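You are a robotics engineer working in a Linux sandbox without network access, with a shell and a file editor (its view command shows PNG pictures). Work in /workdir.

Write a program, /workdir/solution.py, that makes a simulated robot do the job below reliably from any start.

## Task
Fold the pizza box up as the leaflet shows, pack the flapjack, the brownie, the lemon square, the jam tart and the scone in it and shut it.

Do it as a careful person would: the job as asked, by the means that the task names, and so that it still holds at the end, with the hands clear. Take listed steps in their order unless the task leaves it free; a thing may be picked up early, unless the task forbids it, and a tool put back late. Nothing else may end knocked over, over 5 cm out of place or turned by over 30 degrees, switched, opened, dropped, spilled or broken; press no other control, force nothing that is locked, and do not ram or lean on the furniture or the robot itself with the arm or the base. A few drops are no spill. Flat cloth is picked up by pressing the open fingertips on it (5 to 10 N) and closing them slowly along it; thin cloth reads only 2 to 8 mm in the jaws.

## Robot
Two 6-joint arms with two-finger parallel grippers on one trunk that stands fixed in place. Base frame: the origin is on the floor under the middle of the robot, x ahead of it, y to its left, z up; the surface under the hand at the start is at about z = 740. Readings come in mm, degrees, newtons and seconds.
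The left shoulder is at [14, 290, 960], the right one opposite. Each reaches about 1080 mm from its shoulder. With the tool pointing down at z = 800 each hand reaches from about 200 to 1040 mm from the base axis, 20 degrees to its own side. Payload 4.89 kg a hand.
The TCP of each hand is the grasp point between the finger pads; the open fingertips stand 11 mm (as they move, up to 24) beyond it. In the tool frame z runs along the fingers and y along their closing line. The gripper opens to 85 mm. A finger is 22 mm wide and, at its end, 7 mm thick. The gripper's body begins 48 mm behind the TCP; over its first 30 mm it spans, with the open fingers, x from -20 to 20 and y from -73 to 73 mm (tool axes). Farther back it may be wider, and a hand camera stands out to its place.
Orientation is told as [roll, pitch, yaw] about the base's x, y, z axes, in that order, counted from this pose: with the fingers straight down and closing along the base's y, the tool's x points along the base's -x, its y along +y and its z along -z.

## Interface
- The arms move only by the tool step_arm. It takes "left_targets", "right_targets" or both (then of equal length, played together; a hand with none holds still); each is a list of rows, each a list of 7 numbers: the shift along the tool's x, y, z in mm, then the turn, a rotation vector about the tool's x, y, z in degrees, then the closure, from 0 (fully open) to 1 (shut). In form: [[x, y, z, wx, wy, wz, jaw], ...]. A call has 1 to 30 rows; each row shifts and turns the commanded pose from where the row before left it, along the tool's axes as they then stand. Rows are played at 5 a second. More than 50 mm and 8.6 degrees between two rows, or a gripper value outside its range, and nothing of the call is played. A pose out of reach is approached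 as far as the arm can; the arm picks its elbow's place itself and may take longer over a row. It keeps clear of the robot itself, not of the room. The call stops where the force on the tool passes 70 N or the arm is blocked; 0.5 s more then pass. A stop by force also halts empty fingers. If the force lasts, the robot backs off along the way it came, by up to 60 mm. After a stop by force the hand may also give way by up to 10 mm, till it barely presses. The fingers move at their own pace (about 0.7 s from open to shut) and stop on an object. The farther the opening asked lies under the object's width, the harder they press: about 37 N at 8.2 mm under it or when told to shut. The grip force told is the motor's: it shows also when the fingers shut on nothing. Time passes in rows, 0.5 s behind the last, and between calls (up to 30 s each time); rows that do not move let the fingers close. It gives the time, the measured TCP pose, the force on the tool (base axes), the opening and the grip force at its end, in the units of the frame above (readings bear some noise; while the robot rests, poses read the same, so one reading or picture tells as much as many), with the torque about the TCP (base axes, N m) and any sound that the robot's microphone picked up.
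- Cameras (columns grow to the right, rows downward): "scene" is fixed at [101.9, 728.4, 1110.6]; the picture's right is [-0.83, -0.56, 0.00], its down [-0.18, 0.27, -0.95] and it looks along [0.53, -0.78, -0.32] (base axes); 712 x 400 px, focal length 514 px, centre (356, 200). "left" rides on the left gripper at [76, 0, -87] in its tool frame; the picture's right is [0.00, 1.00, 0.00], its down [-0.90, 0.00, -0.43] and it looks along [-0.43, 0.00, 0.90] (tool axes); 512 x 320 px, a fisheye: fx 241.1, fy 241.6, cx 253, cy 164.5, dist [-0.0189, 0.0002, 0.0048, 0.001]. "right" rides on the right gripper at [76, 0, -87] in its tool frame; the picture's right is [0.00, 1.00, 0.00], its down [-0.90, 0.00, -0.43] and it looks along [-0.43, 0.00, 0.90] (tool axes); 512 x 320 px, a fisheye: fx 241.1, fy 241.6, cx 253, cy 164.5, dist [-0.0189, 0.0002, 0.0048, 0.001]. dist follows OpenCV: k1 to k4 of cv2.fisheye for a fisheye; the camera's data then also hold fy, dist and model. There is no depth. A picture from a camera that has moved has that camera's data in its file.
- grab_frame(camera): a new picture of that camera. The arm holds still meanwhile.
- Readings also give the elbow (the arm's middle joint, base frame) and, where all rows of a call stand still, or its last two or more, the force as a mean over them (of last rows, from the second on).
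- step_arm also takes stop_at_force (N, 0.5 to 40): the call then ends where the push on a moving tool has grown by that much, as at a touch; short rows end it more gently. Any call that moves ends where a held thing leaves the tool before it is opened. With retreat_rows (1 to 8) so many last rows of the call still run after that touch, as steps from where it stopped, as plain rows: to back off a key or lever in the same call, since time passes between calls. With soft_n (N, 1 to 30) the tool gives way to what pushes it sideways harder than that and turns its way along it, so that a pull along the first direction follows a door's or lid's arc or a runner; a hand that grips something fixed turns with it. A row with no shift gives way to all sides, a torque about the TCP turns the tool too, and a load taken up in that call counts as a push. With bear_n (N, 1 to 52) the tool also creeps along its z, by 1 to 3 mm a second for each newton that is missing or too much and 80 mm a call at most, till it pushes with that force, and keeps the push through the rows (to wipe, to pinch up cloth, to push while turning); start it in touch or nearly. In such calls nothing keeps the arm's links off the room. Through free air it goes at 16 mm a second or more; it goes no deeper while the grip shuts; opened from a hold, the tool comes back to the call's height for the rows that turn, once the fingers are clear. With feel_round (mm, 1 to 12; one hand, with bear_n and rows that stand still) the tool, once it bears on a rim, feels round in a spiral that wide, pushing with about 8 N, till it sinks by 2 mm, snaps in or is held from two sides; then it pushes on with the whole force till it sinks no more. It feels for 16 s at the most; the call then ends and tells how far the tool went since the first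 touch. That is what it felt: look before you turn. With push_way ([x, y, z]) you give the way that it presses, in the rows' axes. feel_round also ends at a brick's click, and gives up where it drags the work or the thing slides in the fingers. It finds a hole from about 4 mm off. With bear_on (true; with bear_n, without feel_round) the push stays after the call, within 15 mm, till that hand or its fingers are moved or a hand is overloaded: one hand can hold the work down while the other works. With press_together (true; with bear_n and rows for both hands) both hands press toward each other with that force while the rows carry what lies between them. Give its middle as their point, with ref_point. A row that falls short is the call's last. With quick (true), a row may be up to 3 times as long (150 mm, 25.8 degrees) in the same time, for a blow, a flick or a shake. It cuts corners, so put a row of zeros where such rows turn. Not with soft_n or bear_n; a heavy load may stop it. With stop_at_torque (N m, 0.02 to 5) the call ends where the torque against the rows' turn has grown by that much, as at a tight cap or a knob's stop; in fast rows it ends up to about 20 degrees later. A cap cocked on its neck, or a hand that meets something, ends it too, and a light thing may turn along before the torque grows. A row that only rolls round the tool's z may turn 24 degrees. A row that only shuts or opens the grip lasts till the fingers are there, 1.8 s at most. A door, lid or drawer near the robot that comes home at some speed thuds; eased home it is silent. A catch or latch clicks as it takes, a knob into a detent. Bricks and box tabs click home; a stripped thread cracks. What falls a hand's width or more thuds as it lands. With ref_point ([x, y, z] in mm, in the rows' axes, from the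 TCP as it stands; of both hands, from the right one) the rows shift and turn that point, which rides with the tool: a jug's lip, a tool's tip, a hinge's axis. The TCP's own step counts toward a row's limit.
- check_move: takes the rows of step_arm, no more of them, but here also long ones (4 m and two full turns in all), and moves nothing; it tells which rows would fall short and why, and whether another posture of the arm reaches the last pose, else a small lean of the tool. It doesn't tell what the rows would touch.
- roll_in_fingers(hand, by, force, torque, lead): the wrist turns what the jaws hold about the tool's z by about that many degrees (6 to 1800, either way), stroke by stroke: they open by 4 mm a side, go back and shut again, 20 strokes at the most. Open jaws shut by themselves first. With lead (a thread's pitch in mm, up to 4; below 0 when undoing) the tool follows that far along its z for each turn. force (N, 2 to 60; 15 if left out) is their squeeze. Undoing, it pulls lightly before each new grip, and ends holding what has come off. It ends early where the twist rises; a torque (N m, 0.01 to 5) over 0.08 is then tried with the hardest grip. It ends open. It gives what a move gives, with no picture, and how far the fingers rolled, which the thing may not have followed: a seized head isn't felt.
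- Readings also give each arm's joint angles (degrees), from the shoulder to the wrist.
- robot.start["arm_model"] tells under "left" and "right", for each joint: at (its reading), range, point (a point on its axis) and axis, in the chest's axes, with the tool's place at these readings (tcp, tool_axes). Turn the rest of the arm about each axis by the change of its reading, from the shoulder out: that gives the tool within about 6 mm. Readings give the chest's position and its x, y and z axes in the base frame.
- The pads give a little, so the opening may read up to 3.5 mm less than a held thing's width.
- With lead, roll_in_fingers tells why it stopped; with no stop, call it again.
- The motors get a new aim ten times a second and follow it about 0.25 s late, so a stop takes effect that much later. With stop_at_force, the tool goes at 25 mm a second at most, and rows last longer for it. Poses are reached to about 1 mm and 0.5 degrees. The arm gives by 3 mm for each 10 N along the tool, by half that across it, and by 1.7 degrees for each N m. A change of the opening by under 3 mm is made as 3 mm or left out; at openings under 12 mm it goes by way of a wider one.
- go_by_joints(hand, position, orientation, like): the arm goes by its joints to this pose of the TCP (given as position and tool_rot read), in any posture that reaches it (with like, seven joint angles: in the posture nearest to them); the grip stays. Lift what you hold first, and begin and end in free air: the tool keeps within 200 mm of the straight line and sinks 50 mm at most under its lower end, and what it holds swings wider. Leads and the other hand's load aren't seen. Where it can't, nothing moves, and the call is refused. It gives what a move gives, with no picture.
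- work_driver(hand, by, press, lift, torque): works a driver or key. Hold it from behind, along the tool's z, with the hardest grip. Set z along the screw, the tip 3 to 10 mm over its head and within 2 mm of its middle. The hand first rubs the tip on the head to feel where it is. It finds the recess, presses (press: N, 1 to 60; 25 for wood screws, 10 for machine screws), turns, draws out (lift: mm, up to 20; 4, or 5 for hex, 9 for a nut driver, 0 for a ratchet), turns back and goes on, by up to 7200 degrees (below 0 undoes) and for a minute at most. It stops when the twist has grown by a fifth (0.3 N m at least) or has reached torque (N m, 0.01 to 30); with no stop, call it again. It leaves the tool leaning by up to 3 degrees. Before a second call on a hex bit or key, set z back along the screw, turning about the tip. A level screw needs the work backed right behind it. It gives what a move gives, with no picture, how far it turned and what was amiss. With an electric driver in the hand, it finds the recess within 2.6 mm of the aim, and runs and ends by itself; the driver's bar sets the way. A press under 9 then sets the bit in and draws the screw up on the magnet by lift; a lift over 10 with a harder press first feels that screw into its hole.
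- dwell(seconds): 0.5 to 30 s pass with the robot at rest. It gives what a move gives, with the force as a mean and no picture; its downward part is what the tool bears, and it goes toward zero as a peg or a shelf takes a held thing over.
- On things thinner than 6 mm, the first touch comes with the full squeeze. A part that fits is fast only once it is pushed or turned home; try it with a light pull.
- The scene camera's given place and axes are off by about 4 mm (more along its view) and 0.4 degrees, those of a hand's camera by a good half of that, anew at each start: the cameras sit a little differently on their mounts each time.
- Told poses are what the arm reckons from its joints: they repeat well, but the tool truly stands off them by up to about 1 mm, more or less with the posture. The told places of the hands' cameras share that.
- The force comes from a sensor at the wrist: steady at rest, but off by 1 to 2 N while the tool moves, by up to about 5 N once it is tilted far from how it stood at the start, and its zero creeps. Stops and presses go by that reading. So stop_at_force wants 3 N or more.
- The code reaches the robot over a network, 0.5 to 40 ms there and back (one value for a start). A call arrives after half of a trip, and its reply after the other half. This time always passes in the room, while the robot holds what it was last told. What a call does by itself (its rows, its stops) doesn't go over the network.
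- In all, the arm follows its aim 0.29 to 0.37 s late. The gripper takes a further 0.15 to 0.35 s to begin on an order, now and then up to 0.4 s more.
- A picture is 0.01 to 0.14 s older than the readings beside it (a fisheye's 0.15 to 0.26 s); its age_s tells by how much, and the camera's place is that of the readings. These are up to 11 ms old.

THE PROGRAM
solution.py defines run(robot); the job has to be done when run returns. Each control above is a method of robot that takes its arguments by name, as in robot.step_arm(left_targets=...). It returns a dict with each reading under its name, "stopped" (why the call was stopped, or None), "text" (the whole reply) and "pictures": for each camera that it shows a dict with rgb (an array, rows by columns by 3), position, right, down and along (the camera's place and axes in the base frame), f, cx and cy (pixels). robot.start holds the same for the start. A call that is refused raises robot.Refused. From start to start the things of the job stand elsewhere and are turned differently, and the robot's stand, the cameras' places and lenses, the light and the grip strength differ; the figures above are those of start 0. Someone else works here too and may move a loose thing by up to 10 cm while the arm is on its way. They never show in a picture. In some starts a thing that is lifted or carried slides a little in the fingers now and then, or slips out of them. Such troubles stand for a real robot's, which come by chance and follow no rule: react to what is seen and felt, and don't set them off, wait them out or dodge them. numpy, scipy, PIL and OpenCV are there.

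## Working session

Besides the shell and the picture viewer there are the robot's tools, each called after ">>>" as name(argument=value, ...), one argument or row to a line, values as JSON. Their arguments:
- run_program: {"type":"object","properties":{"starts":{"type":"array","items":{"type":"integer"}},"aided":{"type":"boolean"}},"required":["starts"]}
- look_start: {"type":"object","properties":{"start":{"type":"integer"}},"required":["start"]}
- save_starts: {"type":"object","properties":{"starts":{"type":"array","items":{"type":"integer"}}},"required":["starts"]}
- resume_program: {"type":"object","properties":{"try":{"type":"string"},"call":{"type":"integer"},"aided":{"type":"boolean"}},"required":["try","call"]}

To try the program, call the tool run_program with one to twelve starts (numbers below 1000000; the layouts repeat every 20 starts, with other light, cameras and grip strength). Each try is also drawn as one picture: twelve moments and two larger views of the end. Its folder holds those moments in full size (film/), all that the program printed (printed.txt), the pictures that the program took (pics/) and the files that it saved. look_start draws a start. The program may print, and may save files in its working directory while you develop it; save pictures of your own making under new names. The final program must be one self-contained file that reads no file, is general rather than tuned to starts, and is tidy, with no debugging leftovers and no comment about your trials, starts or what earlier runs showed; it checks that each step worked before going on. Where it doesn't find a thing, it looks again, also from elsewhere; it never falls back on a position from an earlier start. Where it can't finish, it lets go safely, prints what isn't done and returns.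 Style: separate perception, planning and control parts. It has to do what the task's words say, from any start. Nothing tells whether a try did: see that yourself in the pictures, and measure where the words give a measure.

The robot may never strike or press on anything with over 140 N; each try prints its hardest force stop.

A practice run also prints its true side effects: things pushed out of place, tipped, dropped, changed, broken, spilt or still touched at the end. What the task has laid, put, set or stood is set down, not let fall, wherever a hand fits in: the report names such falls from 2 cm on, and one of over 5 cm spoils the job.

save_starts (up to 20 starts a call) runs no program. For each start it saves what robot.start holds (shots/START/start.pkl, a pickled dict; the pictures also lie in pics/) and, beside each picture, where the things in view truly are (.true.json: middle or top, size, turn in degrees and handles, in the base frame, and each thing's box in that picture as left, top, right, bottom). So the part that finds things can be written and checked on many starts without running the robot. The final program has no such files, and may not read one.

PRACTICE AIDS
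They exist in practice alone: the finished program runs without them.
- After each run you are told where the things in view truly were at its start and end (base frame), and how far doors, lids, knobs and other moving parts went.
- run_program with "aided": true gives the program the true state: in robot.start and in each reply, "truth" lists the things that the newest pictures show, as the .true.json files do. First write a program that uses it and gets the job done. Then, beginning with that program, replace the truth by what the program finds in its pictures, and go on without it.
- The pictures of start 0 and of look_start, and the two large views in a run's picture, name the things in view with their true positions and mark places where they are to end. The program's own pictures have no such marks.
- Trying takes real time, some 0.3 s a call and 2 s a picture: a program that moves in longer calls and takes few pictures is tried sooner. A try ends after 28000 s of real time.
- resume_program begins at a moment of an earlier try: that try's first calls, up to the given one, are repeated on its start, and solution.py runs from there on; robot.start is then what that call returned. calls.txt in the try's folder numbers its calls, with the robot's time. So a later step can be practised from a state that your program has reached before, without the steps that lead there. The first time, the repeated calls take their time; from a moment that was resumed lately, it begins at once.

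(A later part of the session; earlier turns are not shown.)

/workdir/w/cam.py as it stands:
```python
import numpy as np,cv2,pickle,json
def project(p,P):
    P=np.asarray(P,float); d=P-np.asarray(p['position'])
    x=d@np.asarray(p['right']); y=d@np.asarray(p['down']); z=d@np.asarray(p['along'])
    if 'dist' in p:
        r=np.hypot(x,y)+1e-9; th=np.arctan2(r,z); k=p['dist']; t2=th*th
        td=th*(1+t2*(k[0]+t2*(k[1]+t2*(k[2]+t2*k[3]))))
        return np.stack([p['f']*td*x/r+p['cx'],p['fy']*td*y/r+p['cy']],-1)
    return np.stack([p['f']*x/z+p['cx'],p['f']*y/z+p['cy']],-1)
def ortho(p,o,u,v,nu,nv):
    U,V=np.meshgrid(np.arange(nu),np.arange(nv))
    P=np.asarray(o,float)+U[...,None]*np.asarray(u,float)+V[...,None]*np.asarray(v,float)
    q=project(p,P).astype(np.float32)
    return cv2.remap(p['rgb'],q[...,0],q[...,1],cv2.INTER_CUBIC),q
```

View /workdir/start0/pics/000_scene.png

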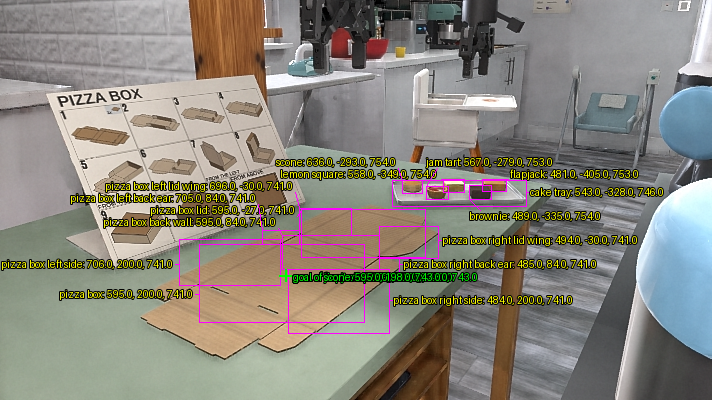

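View /workdir/w/leaf.png

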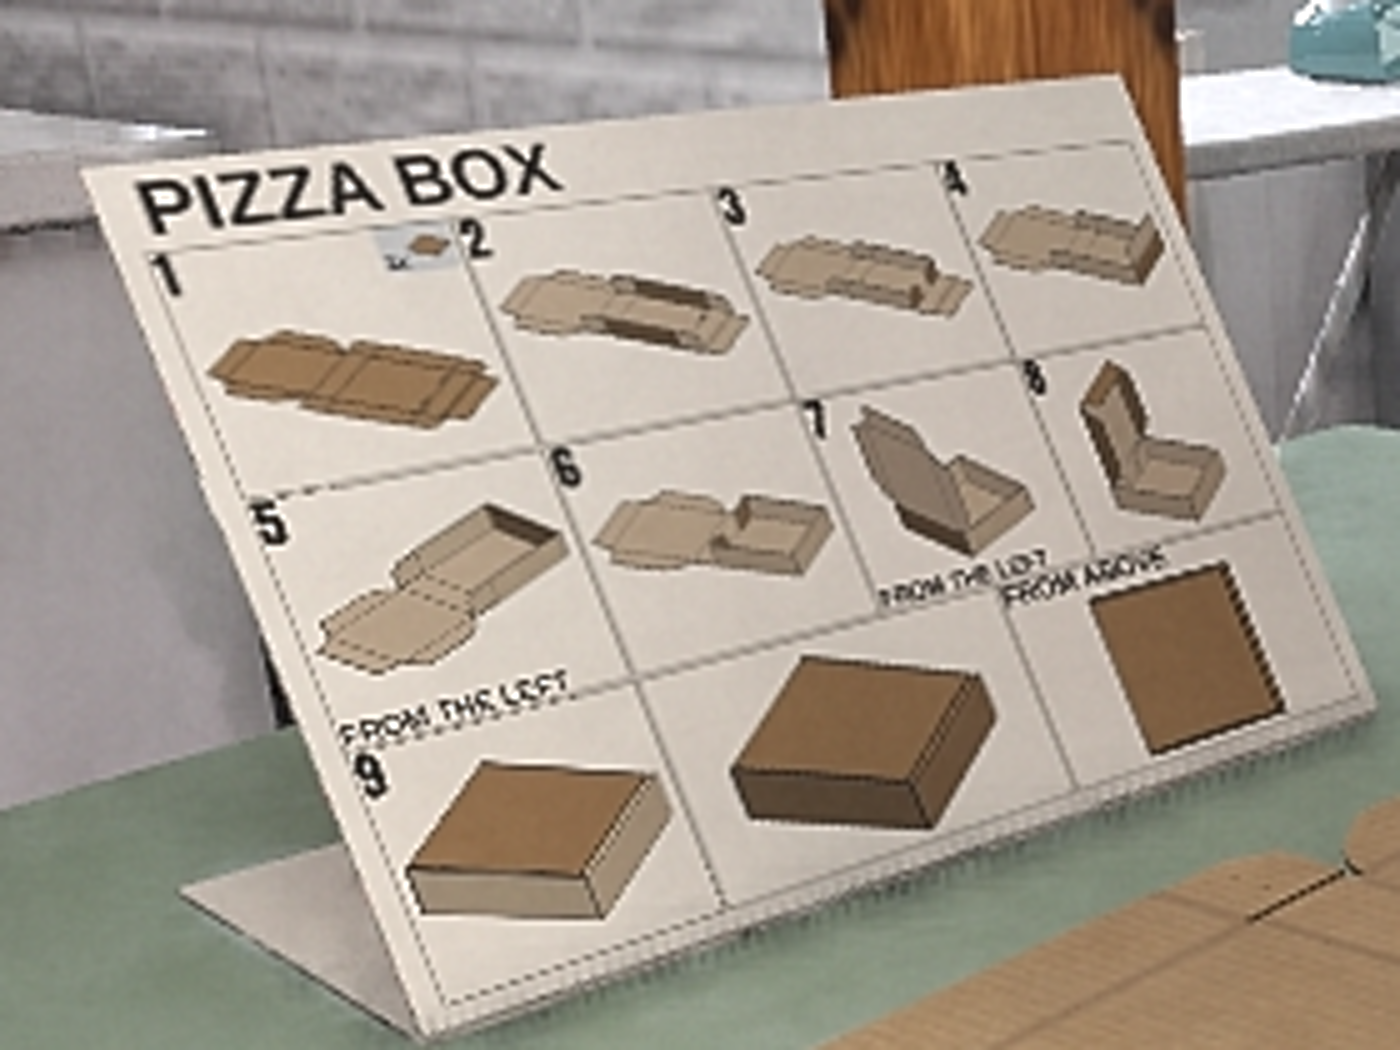

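View /workdir/w/top.png

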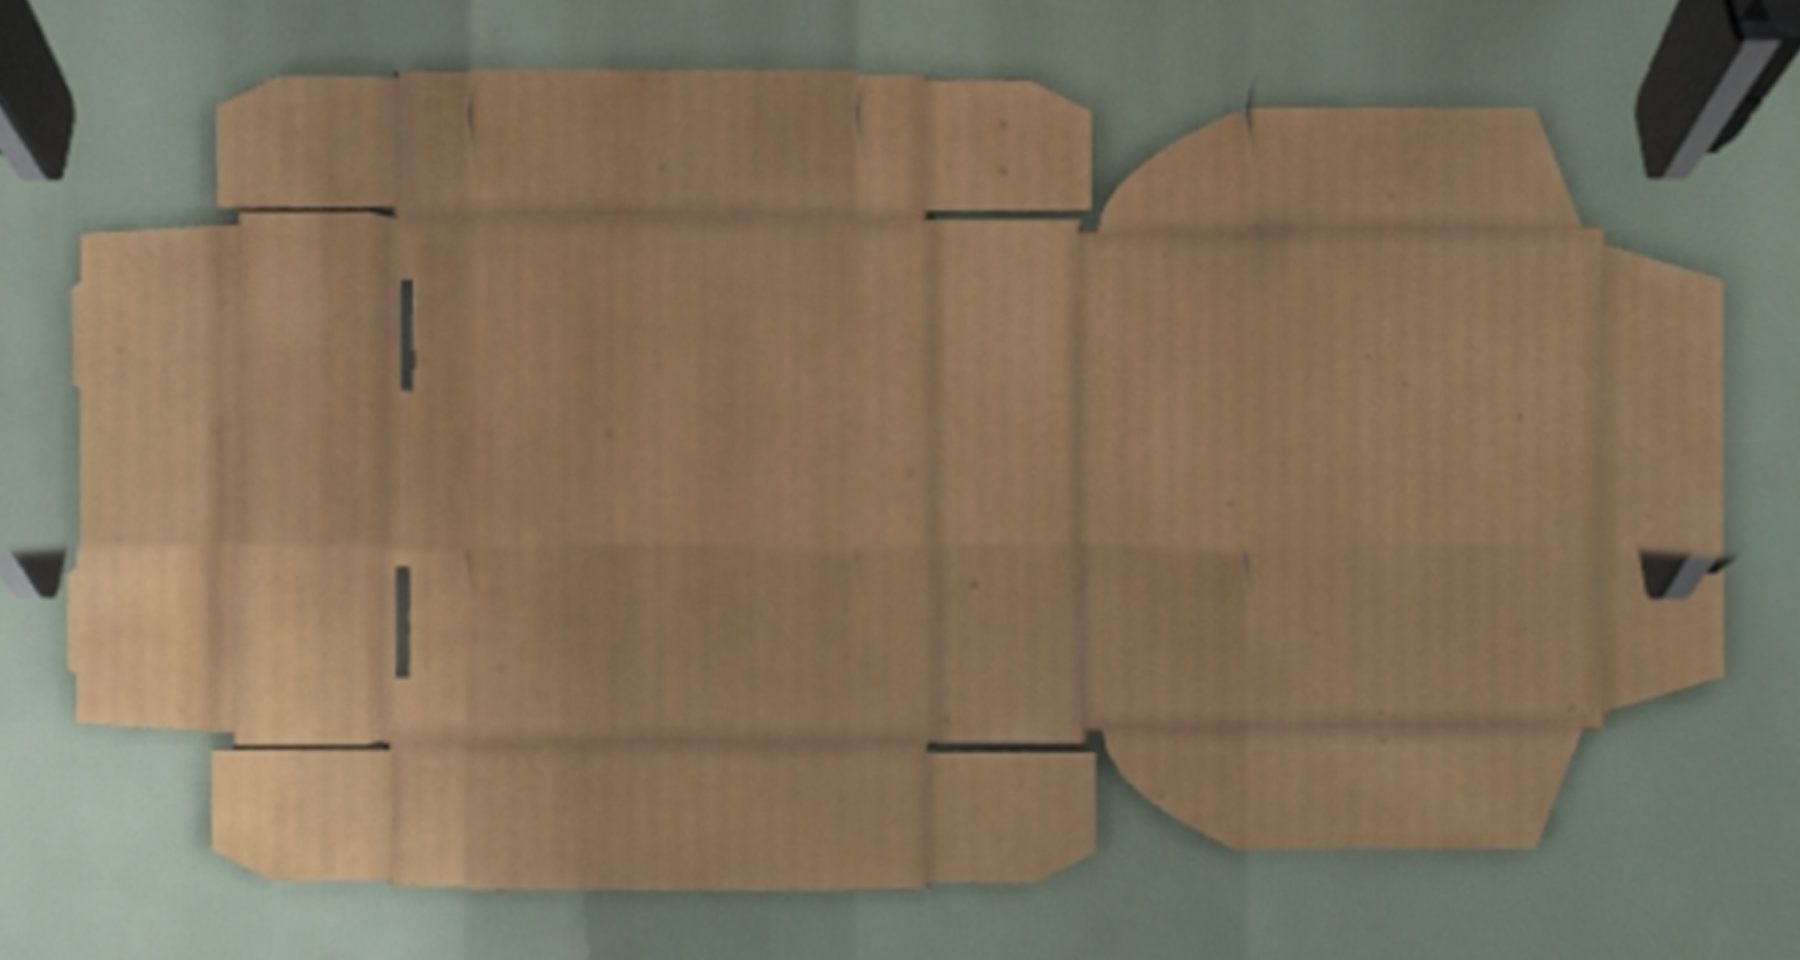

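```bash
cd /workdir; cat solution.py | sed -n '/^def run/,$p'; cat runs/018_start14/printed.txt | head -120; cat shots/0/pics/*scene*.true.json | head -c 5000
```

```text
def run(robot):
    b=Bot(robot); b.quiet=True
    c=np.array([445,200,740.])
    def still(n=2):
        b.play('left',[[0,0,0,0,0,0,b.jaw['left']]]*n); return np.array(b.last['left_mean force'])
    R=RY(-3)@RZ(-90)@R0; off=np.array([0,-42.6,11.5]); jaw=0.
    def pt(p,**k): return b.go('left',c+p-R@off,R,jaw,**k)
    def cur(): 
        p,Rm=b.pose('left'); return p+Rm@off-c
    def rep(tag):
        f=still()-f0; a=np.radians(b.T['right side']['now']); p=cur()
        N=-f[0]*np.cos(a)+f[2]*np.sin(a); T=-f[0]*np.sin(a)-f[2]*np.cos(a)
        print(tag,f,p,b.ang(),'N %.1f T %.1f'%(N,T),b.T['pizza box']['centre'],b.T['pizza box']['yaw'],b.last['clock']); return np.hypot(N,T)
    y=45; hx=-86.5+2.5
    pt([-140,y,32]); pt([-140,y,5]); f0=still()
    def at(a):
        a=np.radians(a)
        if a<np.pi/2: return [hx-48.5*np.cos(a)-1.4*np.sin(a),y,48.5*np.sin(a)-15]
        return [hx-33/np.tan(a)-1.4/np.sin(a),y,33+1.4]
    def sweep(a0,a1):
        rows=[]
        for a in np.linspace(a0,a1,int(abs(a1-a0)/7)+2)[1:]: rows+=b.rows('left',c+at(a)-R@off,R)
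        b.play('left',rows)
    pt(at(22))
    for n in [0,0,1,1,2,4,12]:
        sweep(22,94)
        for i in range(n): b.last=robot.dwell(seconds=30); b.upd()
        rep('fold %d'%n); sweep(94,22); rep('   free')
in [-8.7 -0.3  0.8] [-131.8   44.5    0.9] RS=3.3 N 8.8 T -0.3 [448.0, 200.0, 741.0] -180.0 56.6
lift [-11.1  -1.1   0.1] [-131.2   44.5    5.5] RS=8.6 N 10.9 T 1.6 [448.0, 200.0, 741.0] -180.0 58.6
lift [-12.3   1.5  -0.8] [-129.8   44.7   11. ] RS=15.8 N 11.6 T 4.2 [448.0, 200.0, 741.0] -180.0 60.8
lift [-11.9  -0.5  -1.2] [-127.9   44.4   16.7] RS=22.0 N 10.6 T 5.5 [448.0, 200.0, 741.0] -180.0 63.0
lift [-11.6   0.5   0.3] [-125.1   44.5   22.3] RS=29.4 N 10.3 T 5.5 [448.0, 200.0, 741.0] -180.0 65.3
lift [-12.1   0.6   2.8] [-121.1   44.6   28.2] RS=37.9 N 11.2 T 5.2 [448.0, 200.0, 741.0] -180.0 67.5
lift [-11.9  -0.2   4.7] [-117.1   44.7   32.9] RS=45.2 N 11.7 T 5.1 [448.0, 200.0, 741.0] -180.0 69.7
push [-16.6   1.1  15.4] [-110.8   44.6   38.1] RS=54.7 N 22.2 T 4.7 [448.0, 200.0, 741.0] -180.0 71.9
  back [ 0.7  0.4 -0.1] [-127.2   44.4   33.2] RS=25.5 N -0.7 T -0.2 [448.0, 200.0, 741.0] -180.0 74.6
push [-0.4  0.2  0.2] [-95.5  44.9  32.8] RS=25.5 N 0.5 T -0.0 [448.0, 200.0, 741.0] -180.0 78.4
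  back [0.5 0.1 0.2] [-117.2   44.6   32.1] RS=25.5 N -0.3 T -0.4 [448.0, 200.0, 741.0] -180.0 81.0
push [-0.4  0.5  0.3] [-87.1  44.7  31.6] RS=25.5 N 0.5 T -0.1 [448.0, 200.0, 741.0] -180.0 84.7
  back [0.5 0.5 0.2] [-108.8   44.2   31.9] RS=25.5 N -0.3 T -0.4 [448.0, 200.0, 741.0] -180.0 87.3
push [-0.1  0.2  0.4] [-78.4  44.7  32. ] RS=25.5 N 0.3 T -0.3 [448.0, 200.0, 741.0] -180.0 91.1
  back [0.5 0.2 0.2] [-100.4   44.5   31.7] RS=25.5 N -0.4 T -0.4 [448.0, 200.0, 741.0] -180.0 93.7
push [-0.5  0.3  0.2] [-70.3  44.7  31.4] RS=25.5 N 0.6 T 0.0 [448.0, 200.0, 741.0] -180.0 97.3
  back [0.6 0.3 0.1] [-92.   44.3  31.6] RS=25.5 N -0.5 T -0.3 [448.0, 200.0, 741.0] -180.0 100.0
wait [0.6 0.3 0. ] [-92.   44.3  31.6] RS=25.4 N -0.5 T -0.3 [448.0, 200.0, 741.0] -180.0 131.5
wait [0.6 0.3 0. ] [-92.   44.3  31.6] RS=25.4 N -0.6 T -0.3 [448.0, 200.0, 741.0] -180.0 163.0
41 shot right RS=25.4
{"time_s": 0.0, "things": [{"name": "pizza box", "centre": [595.0, 200.0, 741.0], "size": [173.0, 183.0, 3.0], "yaw": 180.0, "tilt": 0, "foot_top_z": [740.0, 743.0], "box": [199, 244, 364, 322]}, {"name": "flapjack", "centre": [481.0, -405.0, 753.0], "size": [36.0, 50.0, 18.0], "yaw": 116.0, "tilt": 0, "foot_top_z": [744.0, 762.0], "box": [482, 179, 506, 191]}, {"name": "pizza box inside", "top": [595.0, 198.0, 743.0], "size": [146.0, 146.0], "yaw": 180.0}, {"name": "brownie", "centre": [489.0, -335.0, 754.0], "size": [42.0, 42.0, 20.0], "yaw": 122.0, "tilt": 0, "foot_top_z": [744.0, 764.0], "box": [469, 185, 491, 199]}, {"name": "lemon square", "centre": [558.0, -349.0, 754.0], "size": [40.0, 42.0, 20.0], "yaw": 128.0, "tilt": 0, "foot_top_z": [744.0, 763.0], "box": [443, 179, 464, 192]}, {"name": "jam tart", "centre": [567.0, -279.0, 753.0], "size": [46.0, 46.0, 19.0], "yaw": 134.0, "tilt":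 0, "foot_top_z": [744.0, 763.0], "box": [426, 186, 448, 199]}, {"name": "scone", "centre": [636.0, -293.0, 754.0], "size": [45.0, 45.0, 20.0], "yaw": 140.0, "tilt": 0, "foot_top_z": [744.0, 764.0], "box": [402, 180, 422, 193]}, {"name": "cake tray", "centre": [543.0, -328.0, 746.0], "size": [150.0, 280.0, 12.0], "yaw": -54.0, "tilt": 0, "foot_top_z": [740.0, 752.0], "box": [392, 180, 526, 206]}, {"name": "pizza box back wall", "centre": [595.0, 84.0, 741.0], "moves": "turns", "axis": [-1.0, 0.0, 0.0], "pivot": [595.0, 108.0, 741.0], "now": -0.0, "shut_open": [90.0, 0.0], "box": [282, 235, 379, 269]}, {"name": "pizza box right back ear", "centre": [485.0, 84.0, 741.0], "handles": [[489.0, 64.0, 741.0]], "moves": "turns", "axis": [-1.0, 0.0, 0.0], "pivot": [484.0, 111.0, 741.0], "now": 0.0, "shut_open": [90.0, 0.0], "box": [364, 257, 399, 277]}, {"name": "pizza box right side", "centre": [484.0, 200.0, 741.0], "moves": "turns", "axis": [0.0, 1.0, 0.0], "pivot": [508.0, 200.0, 741.0], "now": 0.0, "shut_open": [90.0, 0.0], "box": [288, 269, 389, 333]}, {"name": "pizza box lid", "centre": [595.0, -27.0, 741.0], "moves": "turns", "axis": [-1.0, 0.0, 0.0], "pivot": [595.0, 60.0, 741.0], "now": 0.0, "shut_open": [90.0, 0.0], "box": [301, 209, 425, 257]}, {"name": "pizza box right lid wing", "centre": [494.0, -30.0, 741.0], "handles": [[481.0, -41.0, 741.0]], "moves": "turns", "axis": [0.0, 1.0, 0.0], "pivot": [513.0, -27.0, 741.0], "now": 0.0, "shut_open": [90.0, 0.0], "box": [379, 226, 438, 258]}, {"name": "pizza box left back ear", "centre": [705.0, 84.0, 741.0], "handles": [[696.0, 64.0, 741.0]], "moves": "turns", "axis": [-1.0, 0.0, 0.0], "pivot": [706.0, 111.0, 741.0], "now": 0.0, "shut_open": [90.0, 0.0], "box": [262, 230, 299, 244]}, {"name": "pizza box left side", "centre":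 [706.0, 200.0, 741.0], "moves": "turns", "axis": [0.0, -1.0, 0.0], "pivot": [681.0, 200.0, 741.0], "now": 0.0, "shut_open": [90.0, 0.0], "box": [179, 239, 280, 285]}, {"name": "pizza box left lid wing", "centre": [696.0, -30.0, 741.0], "handles": [[709.0, -41.0, 741.0]], "moves": "turns", "axis": [0.0, -1.0, 0.0], "pivot": [677.0, -27.0, 741.0], "now": 0.0, "shut_open": [90.0, 0.0], "box": [299, 208, 351, 235]}]}
```

```bash
cd /workdir; python3 -c "
import json,glob,pickle
for s in range(20):
    T={}
    for f in glob.glob(f'shots/{s}/pics/*.true.json'):
        for t in json.load(open(f))['things']: T[t['name']]=t
    d=pickle.load(open(f'shots/{s}/start.pkl','rb'))
    b=T.get('pizza box',{}).get('centre'); t=T.get('cake tray',{})
    print(s,b,t.get('centre'),t.get('yaw'),[round(x) for x in d['pictures']['scene']['position']],d['left_position'],d['right_position'],d['chest position'])
d=pickle.load(open('shots/14/start.pkl','rb')); print(d['arm_model']); print(d.keys())
"; ls runs/018_start14 runs/018_start14/film
```

```text
0 [595.0, 200.0, 741.0] [543.0, -328.0, 746.0] -54.0 [102, 728, 1111] [551.2, 101.2, 1056.7] [545.5, -406.0, 1008.6] [0.0, -0.1, 960.1]
1 [445.0, 350.0, 741.0] [515.0, -150.0, 746.0] -125.0 [31, 1312, 1231] [536.1, 285.8, 1065.4] [594.0, -207.4, 986.6] [-0.0, 0.0, 960.0]
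2 [495.0, 300.0, 741.0] [439.0, -194.0, 746.0] 70.0 [205, 939, 1102] [597.1, 304.2, 974.1] [522.9, -202.3, 1034.2] [0.0, -0.1, 960.1]
3 [445.0, 300.0, 741.0] None None [128, -753, 1182] [539.5, 152.0, 1000.3] [577.1, -288.1, 1076.4] [-0.1, -0.0, 960.0]
4 [395.0, 150.0, 741.0] [535.0, -390.0, 746.0] 11.0 [205, 846, 1081] [560.0, -16.0, 1056.6] [529.4, -438.6, 1015.2] [0.1, -0.1, 959.9]
5 [495.0, 300.0, 741.0] [507.0, -220.0, 746.0] -36.0 [352, 939, 1170] [694.4, 295.3, 1019.8] [590.6, -340.8, 1060.2] [-0.1, -0.1, 960.0]
6 [495.0, 300.0, 741.0] [532.0, -222.0, 746.0] 12.0 [165, -729, 1178] [697.9, 261.8, 1014.3] [492.5, -266.9, 1081.2] [-0.1, -0.2, 960.1]
7 [495.0, 150.0, 741.0] [507.0, -393.0, 746.0] 86.0 [134, 1051, 1398] [647.0, 46.4, 973.5] [594.4, -472.8, 1004.2] [-0.1, 0.1, 959.9]
8 [495.0, 150.0, 741.0] [468.0, -364.0, 746.0] 124.0 [120, 1150, 1126] [559.2, 40.7, 1077.9] [532.4, -422.8, 999.1] [0.1, -0.0, 960.0]
9 [395.0, 300.0, 741.0] [373.0, -224.0, 746.0] 139.0 [104, 951, 1142] [543.8, 249.7, 1033.2] [534.9, -264.1, 1043.8] [0.1, 0.1, 960.0]
10 [445.0, 200.0, 741.0] [344.0, -344.0, 746.0] 173.0 [161, 863, 1161] [554.6, 79.6, 1065.9] [425.1, -429.7, 1041.0] [-0.0, -0.2, 960.0]
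11 [445.0, 250.0, 741.0] [343.0, -292.0, 746.0] 6.0 [296, 900, 1183] [558.6, 45.2, 1033.6] [580.1, -432.1, 983.3] [-0.1, -0.1, 960.0]
12 [445.0, 250.0, 741.0] [575.0, -227.0, 746.0] 98.0 [-46, 821, 1066] [641.3, 149.0, 1035.5] [657.2, -415.4, 1077.5] [0.1, -0.1, 960.1]
13 [495.0, 300.0, 741.0] [638.0, -238.0, 746.0] 15.0 [-103, 812, 1082] [685.6, 312.0, 1052.2] [583.2, -350.2, 1004.5] [-0.1, -0.2, 960.0]
14 [445.0, 200.0, 741.0] [450.0, -322.0, 746.0] -59.0 [4, 1128, 1206] [548.8, 113.4, 1067.9] [495.1, -446.3, 1082.0] [-0.1, 0.1, 960.0]
15 [445.0, 150.0, 741.0] [575.0, -393.0, 746.0] 180.0 [105, 733, 1244] [560.0, 19.1, 1053.7] [530.3, -419.3, 1069.0] [0.0, 0.1, 960.0]
16 [545.0, 250.0, 741.0] [460.0, -293.0, 746.0] -172.0 [85, -772, 1266] [542.2, 142.0, 1006.7] [573.7, -362.2, 1024.3] [-0.0, 0.1, 960.0]
17 [595.0, 250.0, 741.0] [517.0, -267.0, 746.0] -158.0 [176, 814, 1185] [545.7, 128.1, 999.2] [543.8, -283.5, 1050.0] [0.1, 0.0, 959.9]
18 [545.0, 350.0, 741.0] [564.0, -165.0, 746.0] 93.0 [123, 946, 1115] [686.0, 411.5, 1068.1] [528.4, -186.1, 1079.8] [-0.1, -0.0, 960.0]
19 [495.0, 350.0, 741.0] [440.0, -152.0, 746.0] -102.0 [129, 948, 1090] [607.1, 362.6, 1064.0] [536.2, -162.6, 1050.6] [-0.1, -0.1, 960.0]
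{'left': {'at': [18.69, 10.19, 0.0, 89.85, 100.06, 90.02, 18.69], 'range': [[-170.0, 170.0], [-95.0, 112.0], [0.0, 0.0], [2.0, 164.0], [-66.0, 273.0], [-170.0, 170.0], [-175.0, 175.0]], 'point': [[60.0, 420.0, 0.0], [15.8, 289.3, 0.0], [15.8, 289.3, 0.0], [129.0, 389.3, 418.3], [494.7, 265.6, 349.9], [454.0, 145.3, 349.9], [548.7, 113.3, 250.0]], 'axis': [[0.0, 0.0, -1.0], [0.3204, 0.9473, 0.0], [0.0, 0.0, 0.0], [0.3204, 0.9473, 0.0], [-0.3204, -0.9473, 0.0], [0.9473, -0.3204, 0.0003], [-0.0004, -0.0002, 1.0]], 'slides': [False, False, False, False, False, False, False], 'tcp': [548.8, 113.3, 107.9], 'tool_axes': [[-1.0, 0.0, -0.0004], [0.0, 1.0, 0.0002], [0.0004, 0.0002, -1.0]]}, 'right': {'at': [-21.41, -9.99, 0.0, 107.99, 98.01, 89.97, -21.42], 'range': [[-170.0, 170.0], [-95.0, 112.0], [0.0, 0.0], [2.0, 164.0], [-66.0, 273.0], [-170.0, 170.0], [-175.0, 175.0]], 'point': [[60.0, -420.0, 0.0], [110.4, -291.5, 0.0], [110.4, -291.5, 0.0], [-6.1, -386.6, 418.6], [355.3, -528.3, 364.0], [401.7, -410.0, 364.0], [494.8, -446.5, 264.0]], 'axis': [[0.0, 0.0, 1.0], [0.365, 0.931, 0.0], [0.0, 0.0, 0.0], [0.365, 0.931, 0.0], [-0.365, -0.931, 0.0], [-0.931, 0.365, -0.0003], [0.0005, 0.0004, -1.0]], 'slides': [False, False, False, False, False, False, False], 'tcp': [494.9, -446.4, 122.0], 'tool_axes': [[-1.0, -0.0003, -0.0005], [-0.0003, 1.0, 0.0004], [0.0005, 0.0004, -1.0]]}}
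dict_keys(['stopped', 'text', 'clock', 'left_position', 'left_tool_rot', 'left_ft_force', 'left_wrist_torque', 'left_finger_gap', 'left_grip_force', 'left_joint angles', 'left_elbow', 'right_position', 'right_tool_rot', 'right_ft_force', 'right_wrist_torque', 'right_finger_gap', 'right_grip_force', 'right_joint angles', 'right_elbow', 'chest position', 'chest axes', 'pictures', 'arm_model'])
runs/018_start14:
calls.txt
film
film.png
pics
printed.txt
solution.py

runs/018_start14/film:
00_21s.png
01_29s.png
02_40s.png
03_45s.png
04_57s.png
05_62s.png
06_74s.png
07_80s.png
08_93s.png
09_99s.png
10_162s.png
11_163s.png
```

View /workdir/runs/018_start14/film/05_62s.png

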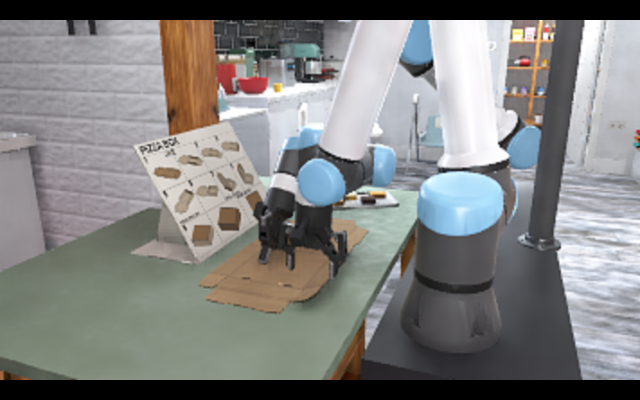

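```bash
cd /workdir; sed -n '/^def run/,$p' runs/003_start14/solution.py; head -20 runs/003_start14/calls.txt | cut -c1-250; sed -n '/^def run/,$p' runs/018_start14/solution.py; ls -la --time-style=full-iso runs/018_start14 runs/019_start14 runs/020_start14 | grep -E "solution|printed"
```

```text
def run(robot):
    b=Bot(robot)
    c=np.array(b.T['pizza box']['centre'])*[1,1,0]+[0,0,740]
    for p in [[-150,0,200],[-50,50,150],[-150,100,100],[-170,0,30]]:
        b.tip('left',c+p,R0,1.)
    b.tip('left',c+[-170,0,30],R0,1.)
    b.tip('left',c+[-170,0,30],R0,1.)
    b.tip('left',c+[-170,0,5],R0,1.)
    b.tip('left',c+[-170,0,-5],R0,1.,v=1,stop_at_force=3)
    print(b.last['text'])
    b.tip('left',c+[-170,0,20],R0,1.)
    Rh=RX(40)@R0
    b.tip('right',c+[-40,-20,100],Rh,0.3)
    b.tip('right',c+[-40,-20,15],Rh,1)
    b.tip('right',c+[-40,-20,0],Rh,1,v=1,stop_at_force=3)
    print(b.last['text'])
    b.play('right',[[0,0,0,0,0,0,1]]*5,bear_n=20,bear_on=True,push_way=[float(v) for v in Rh.T@[0,0,-1]])
    print(b.last['text'])
    b.shot('scene')
    b.tip('left',c+[-152,20,1],R0,1.)
    b.tip('left',c+[-146.5,20,1],R0,1.,v=1)
    b.tip('left',c+[-146,20,1],R0,1.,v=1)
    for a in [3,6,10,15,20,30,40,50]:
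        b.tip('left',c+[-86.5-11-48.7*np.cos(np.radians(a)),20,1+48.7*np.sin(np.radians(a))*(1 if a<15 else .7)],R0,1.,v=2)
    b.shot('scene');b.shot('right');b.shot('left')
1 2.0 s step_arm
2 3.2 s step_arm
3 4.6 s step_arm
4 5.8 s step_arm
5 6.6 s step_arm
6 7.4 s step_arm
7 8.3 s step_arm
8 10.2 s step_arm
9 11.1 s step_arm
10 14.7 s step_arm
11 16.3 s step_arm
12 19.5 s step_arm
13 21.1 s step_arm
14 21.1 s grab_frame
15 21.9 s step_arm
16 23.7 s step_arm
17 24.5 s step_arm
18 25.6 s step_arm
19 26.6 s step_arm
20 27.6 s step_arm
def run(robot):
    b=Bot(robot); b.quiet=True
    c=np.array([445,200,740.])
    def still(n=2):
        b.play('left',[[0,0,0,0,0,0,b.jaw['left']]]*n); return np.array(b.last['left_mean force'])
    R=RY(-3)@RZ(-90)@R0; off=np.array([0,-42.6,11.5]); jaw=0.
    def pt(p,**k): return b.go('left',c+p-R@off,R,jaw,**k)
    def cur(): 
        p,Rm=b.pose('left'); return p+Rm@off-c
    def rep(tag):
        f=still()-f0; a=np.radians(b.T['right side']['now']); p=cur()
        N=-f[0]*np.cos(a)+f[2]*np.sin(a); T=-f[0]*np.sin(a)-f[2]*np.cos(a)
        print(tag,f,p,b.ang(),'N %.1f T %.1f'%(N,T),b.T['pizza box']['centre'],b.T['pizza box']['yaw'],b.last['clock']); return np.hypot(N,T)
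    y=45; z=.8; ex=1.5; dl=5
    pt([-139,15,20]); pt([-139,y,20]); f0=still(); pt([-139,y,z+.5]); pt([-135+ex+dl,y,z],v=2); rep('in')
    for a in [10,18,26,34,42,50]:
        a=np.radians(a); pt([-86.5+ex-(48.5-dl-1)*np.cos(a),y,z+44*np.sin(a)-3],v=3)
        if rep('lift')<1: return
    for x in [-105,-95,-87,-78,-70]:
        pt([x,y,33],v=3); rep('push')
        pt([x-22,y,33],v=5); rep('  back')
    b.last=robot.dwell(seconds=30); b.upd(); rep('wait')
    b.last=robot.dwell(seconds=30); b.upd(); rep('wait')
    b.shot('right')
-rw-r--r--  1 agent agent    1919 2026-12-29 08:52:04.847294592 +0000 printed.txt
-rw-r--r--  1 agent agent    4188 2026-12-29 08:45:43.249090401 +0000 solution.py
-rw-r--r--  1 agent agent    1962 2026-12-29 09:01:14.227317764 +0000 printed.txt
-rw-r--r--  1 agent agent    4367 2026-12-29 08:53:25.340448904 +0000 solution.py
-rw-r--r--  1 agent agent    1896 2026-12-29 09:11:50.535344602 +0000 printed.txt
-rw-r--r--  1 agent agent    4362 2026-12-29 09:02:39.779929379 +0000 solution.py
```

```bash
mkdir -p /workdir/w && cd /workdir/w && cat > kin.py <<'EOF'
"""offline arm model: FK/IK + capsules (dev only)"""
import numpy as np, pickle
from scipy.spatial.transform import Rotation as Rot
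def rodr(a,t):
    K=np.array([[0,-a[2],a[1]],[a[2],0,-a[0]],[-a[1],a[0],0]]); return np.eye(3)+np.sin(t)*K+(1-np.cos(t))*K@K
class Arm:
    def __init__(s,m,chest):
        idx=[0,1,3,4,5,6]
        s.q0=np.array(m['at'])[idx]; s.rng=np.array(m['range'])[idx]
        s.P=np.array(m['point'])[idx]+chest; s.A=np.array(m['axis'])[idx]; s.A/=np.linalg.norm(s.A,axis=1)[:,None]
        s.t=np.array(m['tcp'])+chest; s.R=Rot.from_matrix(np.array(m['tool_axes']).T).as_matrix(); s.q=s.q0.copy()
    def fk(s,q):
        R=np.eye(3); t=np.zeros(3); P=[];A=[]
        for i in range(6):
            p=R@s.P[i]+t; a=R@s.A[i]; P.append(p);A.append(a)
            M=rodr(a,np.radians(q[i]-s.q0[i])); R=M@R; t=M@(t-p)+p
        return R@s.t+t,R@s.R,np.array(P),np.array(A)
    def ik(s,p,R,q=None):
        q=(s.q if q is None else q).copy()
        for it in range(40):
            t,Rc,P,A=s.fk(q)
            e=np.r_[p-t,200*Rot.from_matrix(R@Rc.T).as_rotvec()]
            if np.linalg.norm(e)<.2: break
            J=np.vstack([np.cross(A,t-P).T,200*A.T])
            d=np.degrees(J.T@np.linalg.solve(J@J.T+25*np.eye(6),e)); d*=min(1,12/np.abs(d).max())
            q=np.clip(q+d,s.rng[:,0],s.rng[:,1])
        return q,np.linalg.norm(e)
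    def caps(s,q,gap):
        t,R,P,A=s.fk(q); x,y,z=R.T
        u=lambda v:v/np.linalg.norm(v)
        lat=u(P[1]-P[0]); a=u(P[4]-P[3]); W=t-242*z; b=u(W-P[4])
        L=24.3-(57.15-np.sqrt(57.15**2-(gap/2-6.7)**2))
        C={'base':(P[0]-[0,0,170],P[0]+[0,0,20],65),'sh':(P[1]-100*lat,P[1]+20*lat,60),'upper':(P[1],P[2]+131*lat,50),'elbow':(P[2]+20*lat,P[2]+140*lat,55),'fore':(P[2],P[3],38),
           'w1':(P[3]-20*a,P[3]+120*a,40),'w2':(P[4]-10*b,P[4]+110*b,40),'w3':(W-20*z,W+60*z,40),'body':(W+60*z,t-95*z,39),'cam':(t+76*x-100*z,t+40*x-110*z,26)}
        k=50+23*gap/85
        C['palm']=(t-62*z-(k-18)*y,t-62*z+(k-18)*y,21)
        for sg in (-1,1):
            C['link%d'%sg]=(t-55*z+sg*(k-18)*y,t+(L-50)*z+sg*(gap/2+10)*y,19)
            C['pad%d'%sg]=(t+(L-50)*z+sg*(gap/2+5)*y,t+(L-10)*z+sg*(gap/2+4)*y,10)
        return C,W
def segd(a,b,c,d):
    u=b-a;v=d-c;w=a-c;A=u@u;B=u@v;C=v@v;D=u@w;E=v@w;den=A*C-B*B
    s=np.clip((B*E-C*D)/den,0,1) if den>1e-6 else 0.
    t=np.clip((B*s+E)/C,0,1); s=np.clip((B*t-D)/A,0,1)
    return np.linalg.norm(w+s*u-t*v)
def clear(CA,CB):
    best=(1e9,'')
    for n,(a,b,r) in CA.items():
        for m,(c,d,r2) in CB.items():
            if np.linalg.norm(a+b-c-d)/2-(np.linalg.norm(a-b)+np.linalg.norm(c-d))/2-r-r2>best[0]: continue
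            v=segd(a,b,c,d)-r-r2
            if v<best[0]: best=(v,n+'/'+m)
    return best
def leaflet(C,box,foot=188,lean=20):
    best=(1e9,''); up=np.array([np.sin(np.radians(lean)),0,np.cos(np.radians(lean))]); o=np.array([box[0]+foot,box[1],740.])
    for n,(a,b,r) in C.items():
        Q=a+np.linspace(0,1,6)[:,None]*(b-a)-o
        S=np.clip(Q@up,0,285)[:,None]*up+np.clip(Q[:,1],-370,140)[:,None]*np.array([0,1,0])
        v=np.linalg.norm(Q-S,axis=1).min()-r
        if v<best[0]: best=(v,n)
    return best
EOF
python3 - <<'EOF'
import pickle,json,glob,sys,numpy as np,cv2
sys.path.insert(0,'/workdir/w')
from cam import *
# contact sheet of scene views w/ assumed leaflet outline
ims=[]
for s in [0,3,9,12,16,18]:
    d=pickle.load(open(f'/workdir/shots/{s}/start.pkl','rb')); p=d['pictures']['scene']
    T={t['name']:t for f in glob.glob(f'/workdir/shots/{s}/pics/*.true.json') for t in json.load(open(f))['things']}
    b=np.array(T['pizza box']['centre'])*[1,1,0]+[0,0,740]
    up=np.array([np.sin(np.radians(20)),0,np.cos(np.radians(20))])*285
    Q=np.array([b+[188,-364,0],b+[188,136,0],b+[188,136,0]+up,b+[188,-364,0]+up])
    im=p['rgb'][...,::-1].copy(); cv2.polylines(im,[project(p,Q).astype(np.int32)],True,(0,0,255),1); ims.append(cv2.resize(im,(712,400)))
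cv2.imwrite('/workdir/w/t.png',np.vstack([np.hstack(ims[i:i+2]) for i in (0,2,4)]))
EOF
```

```text
(no output)
```

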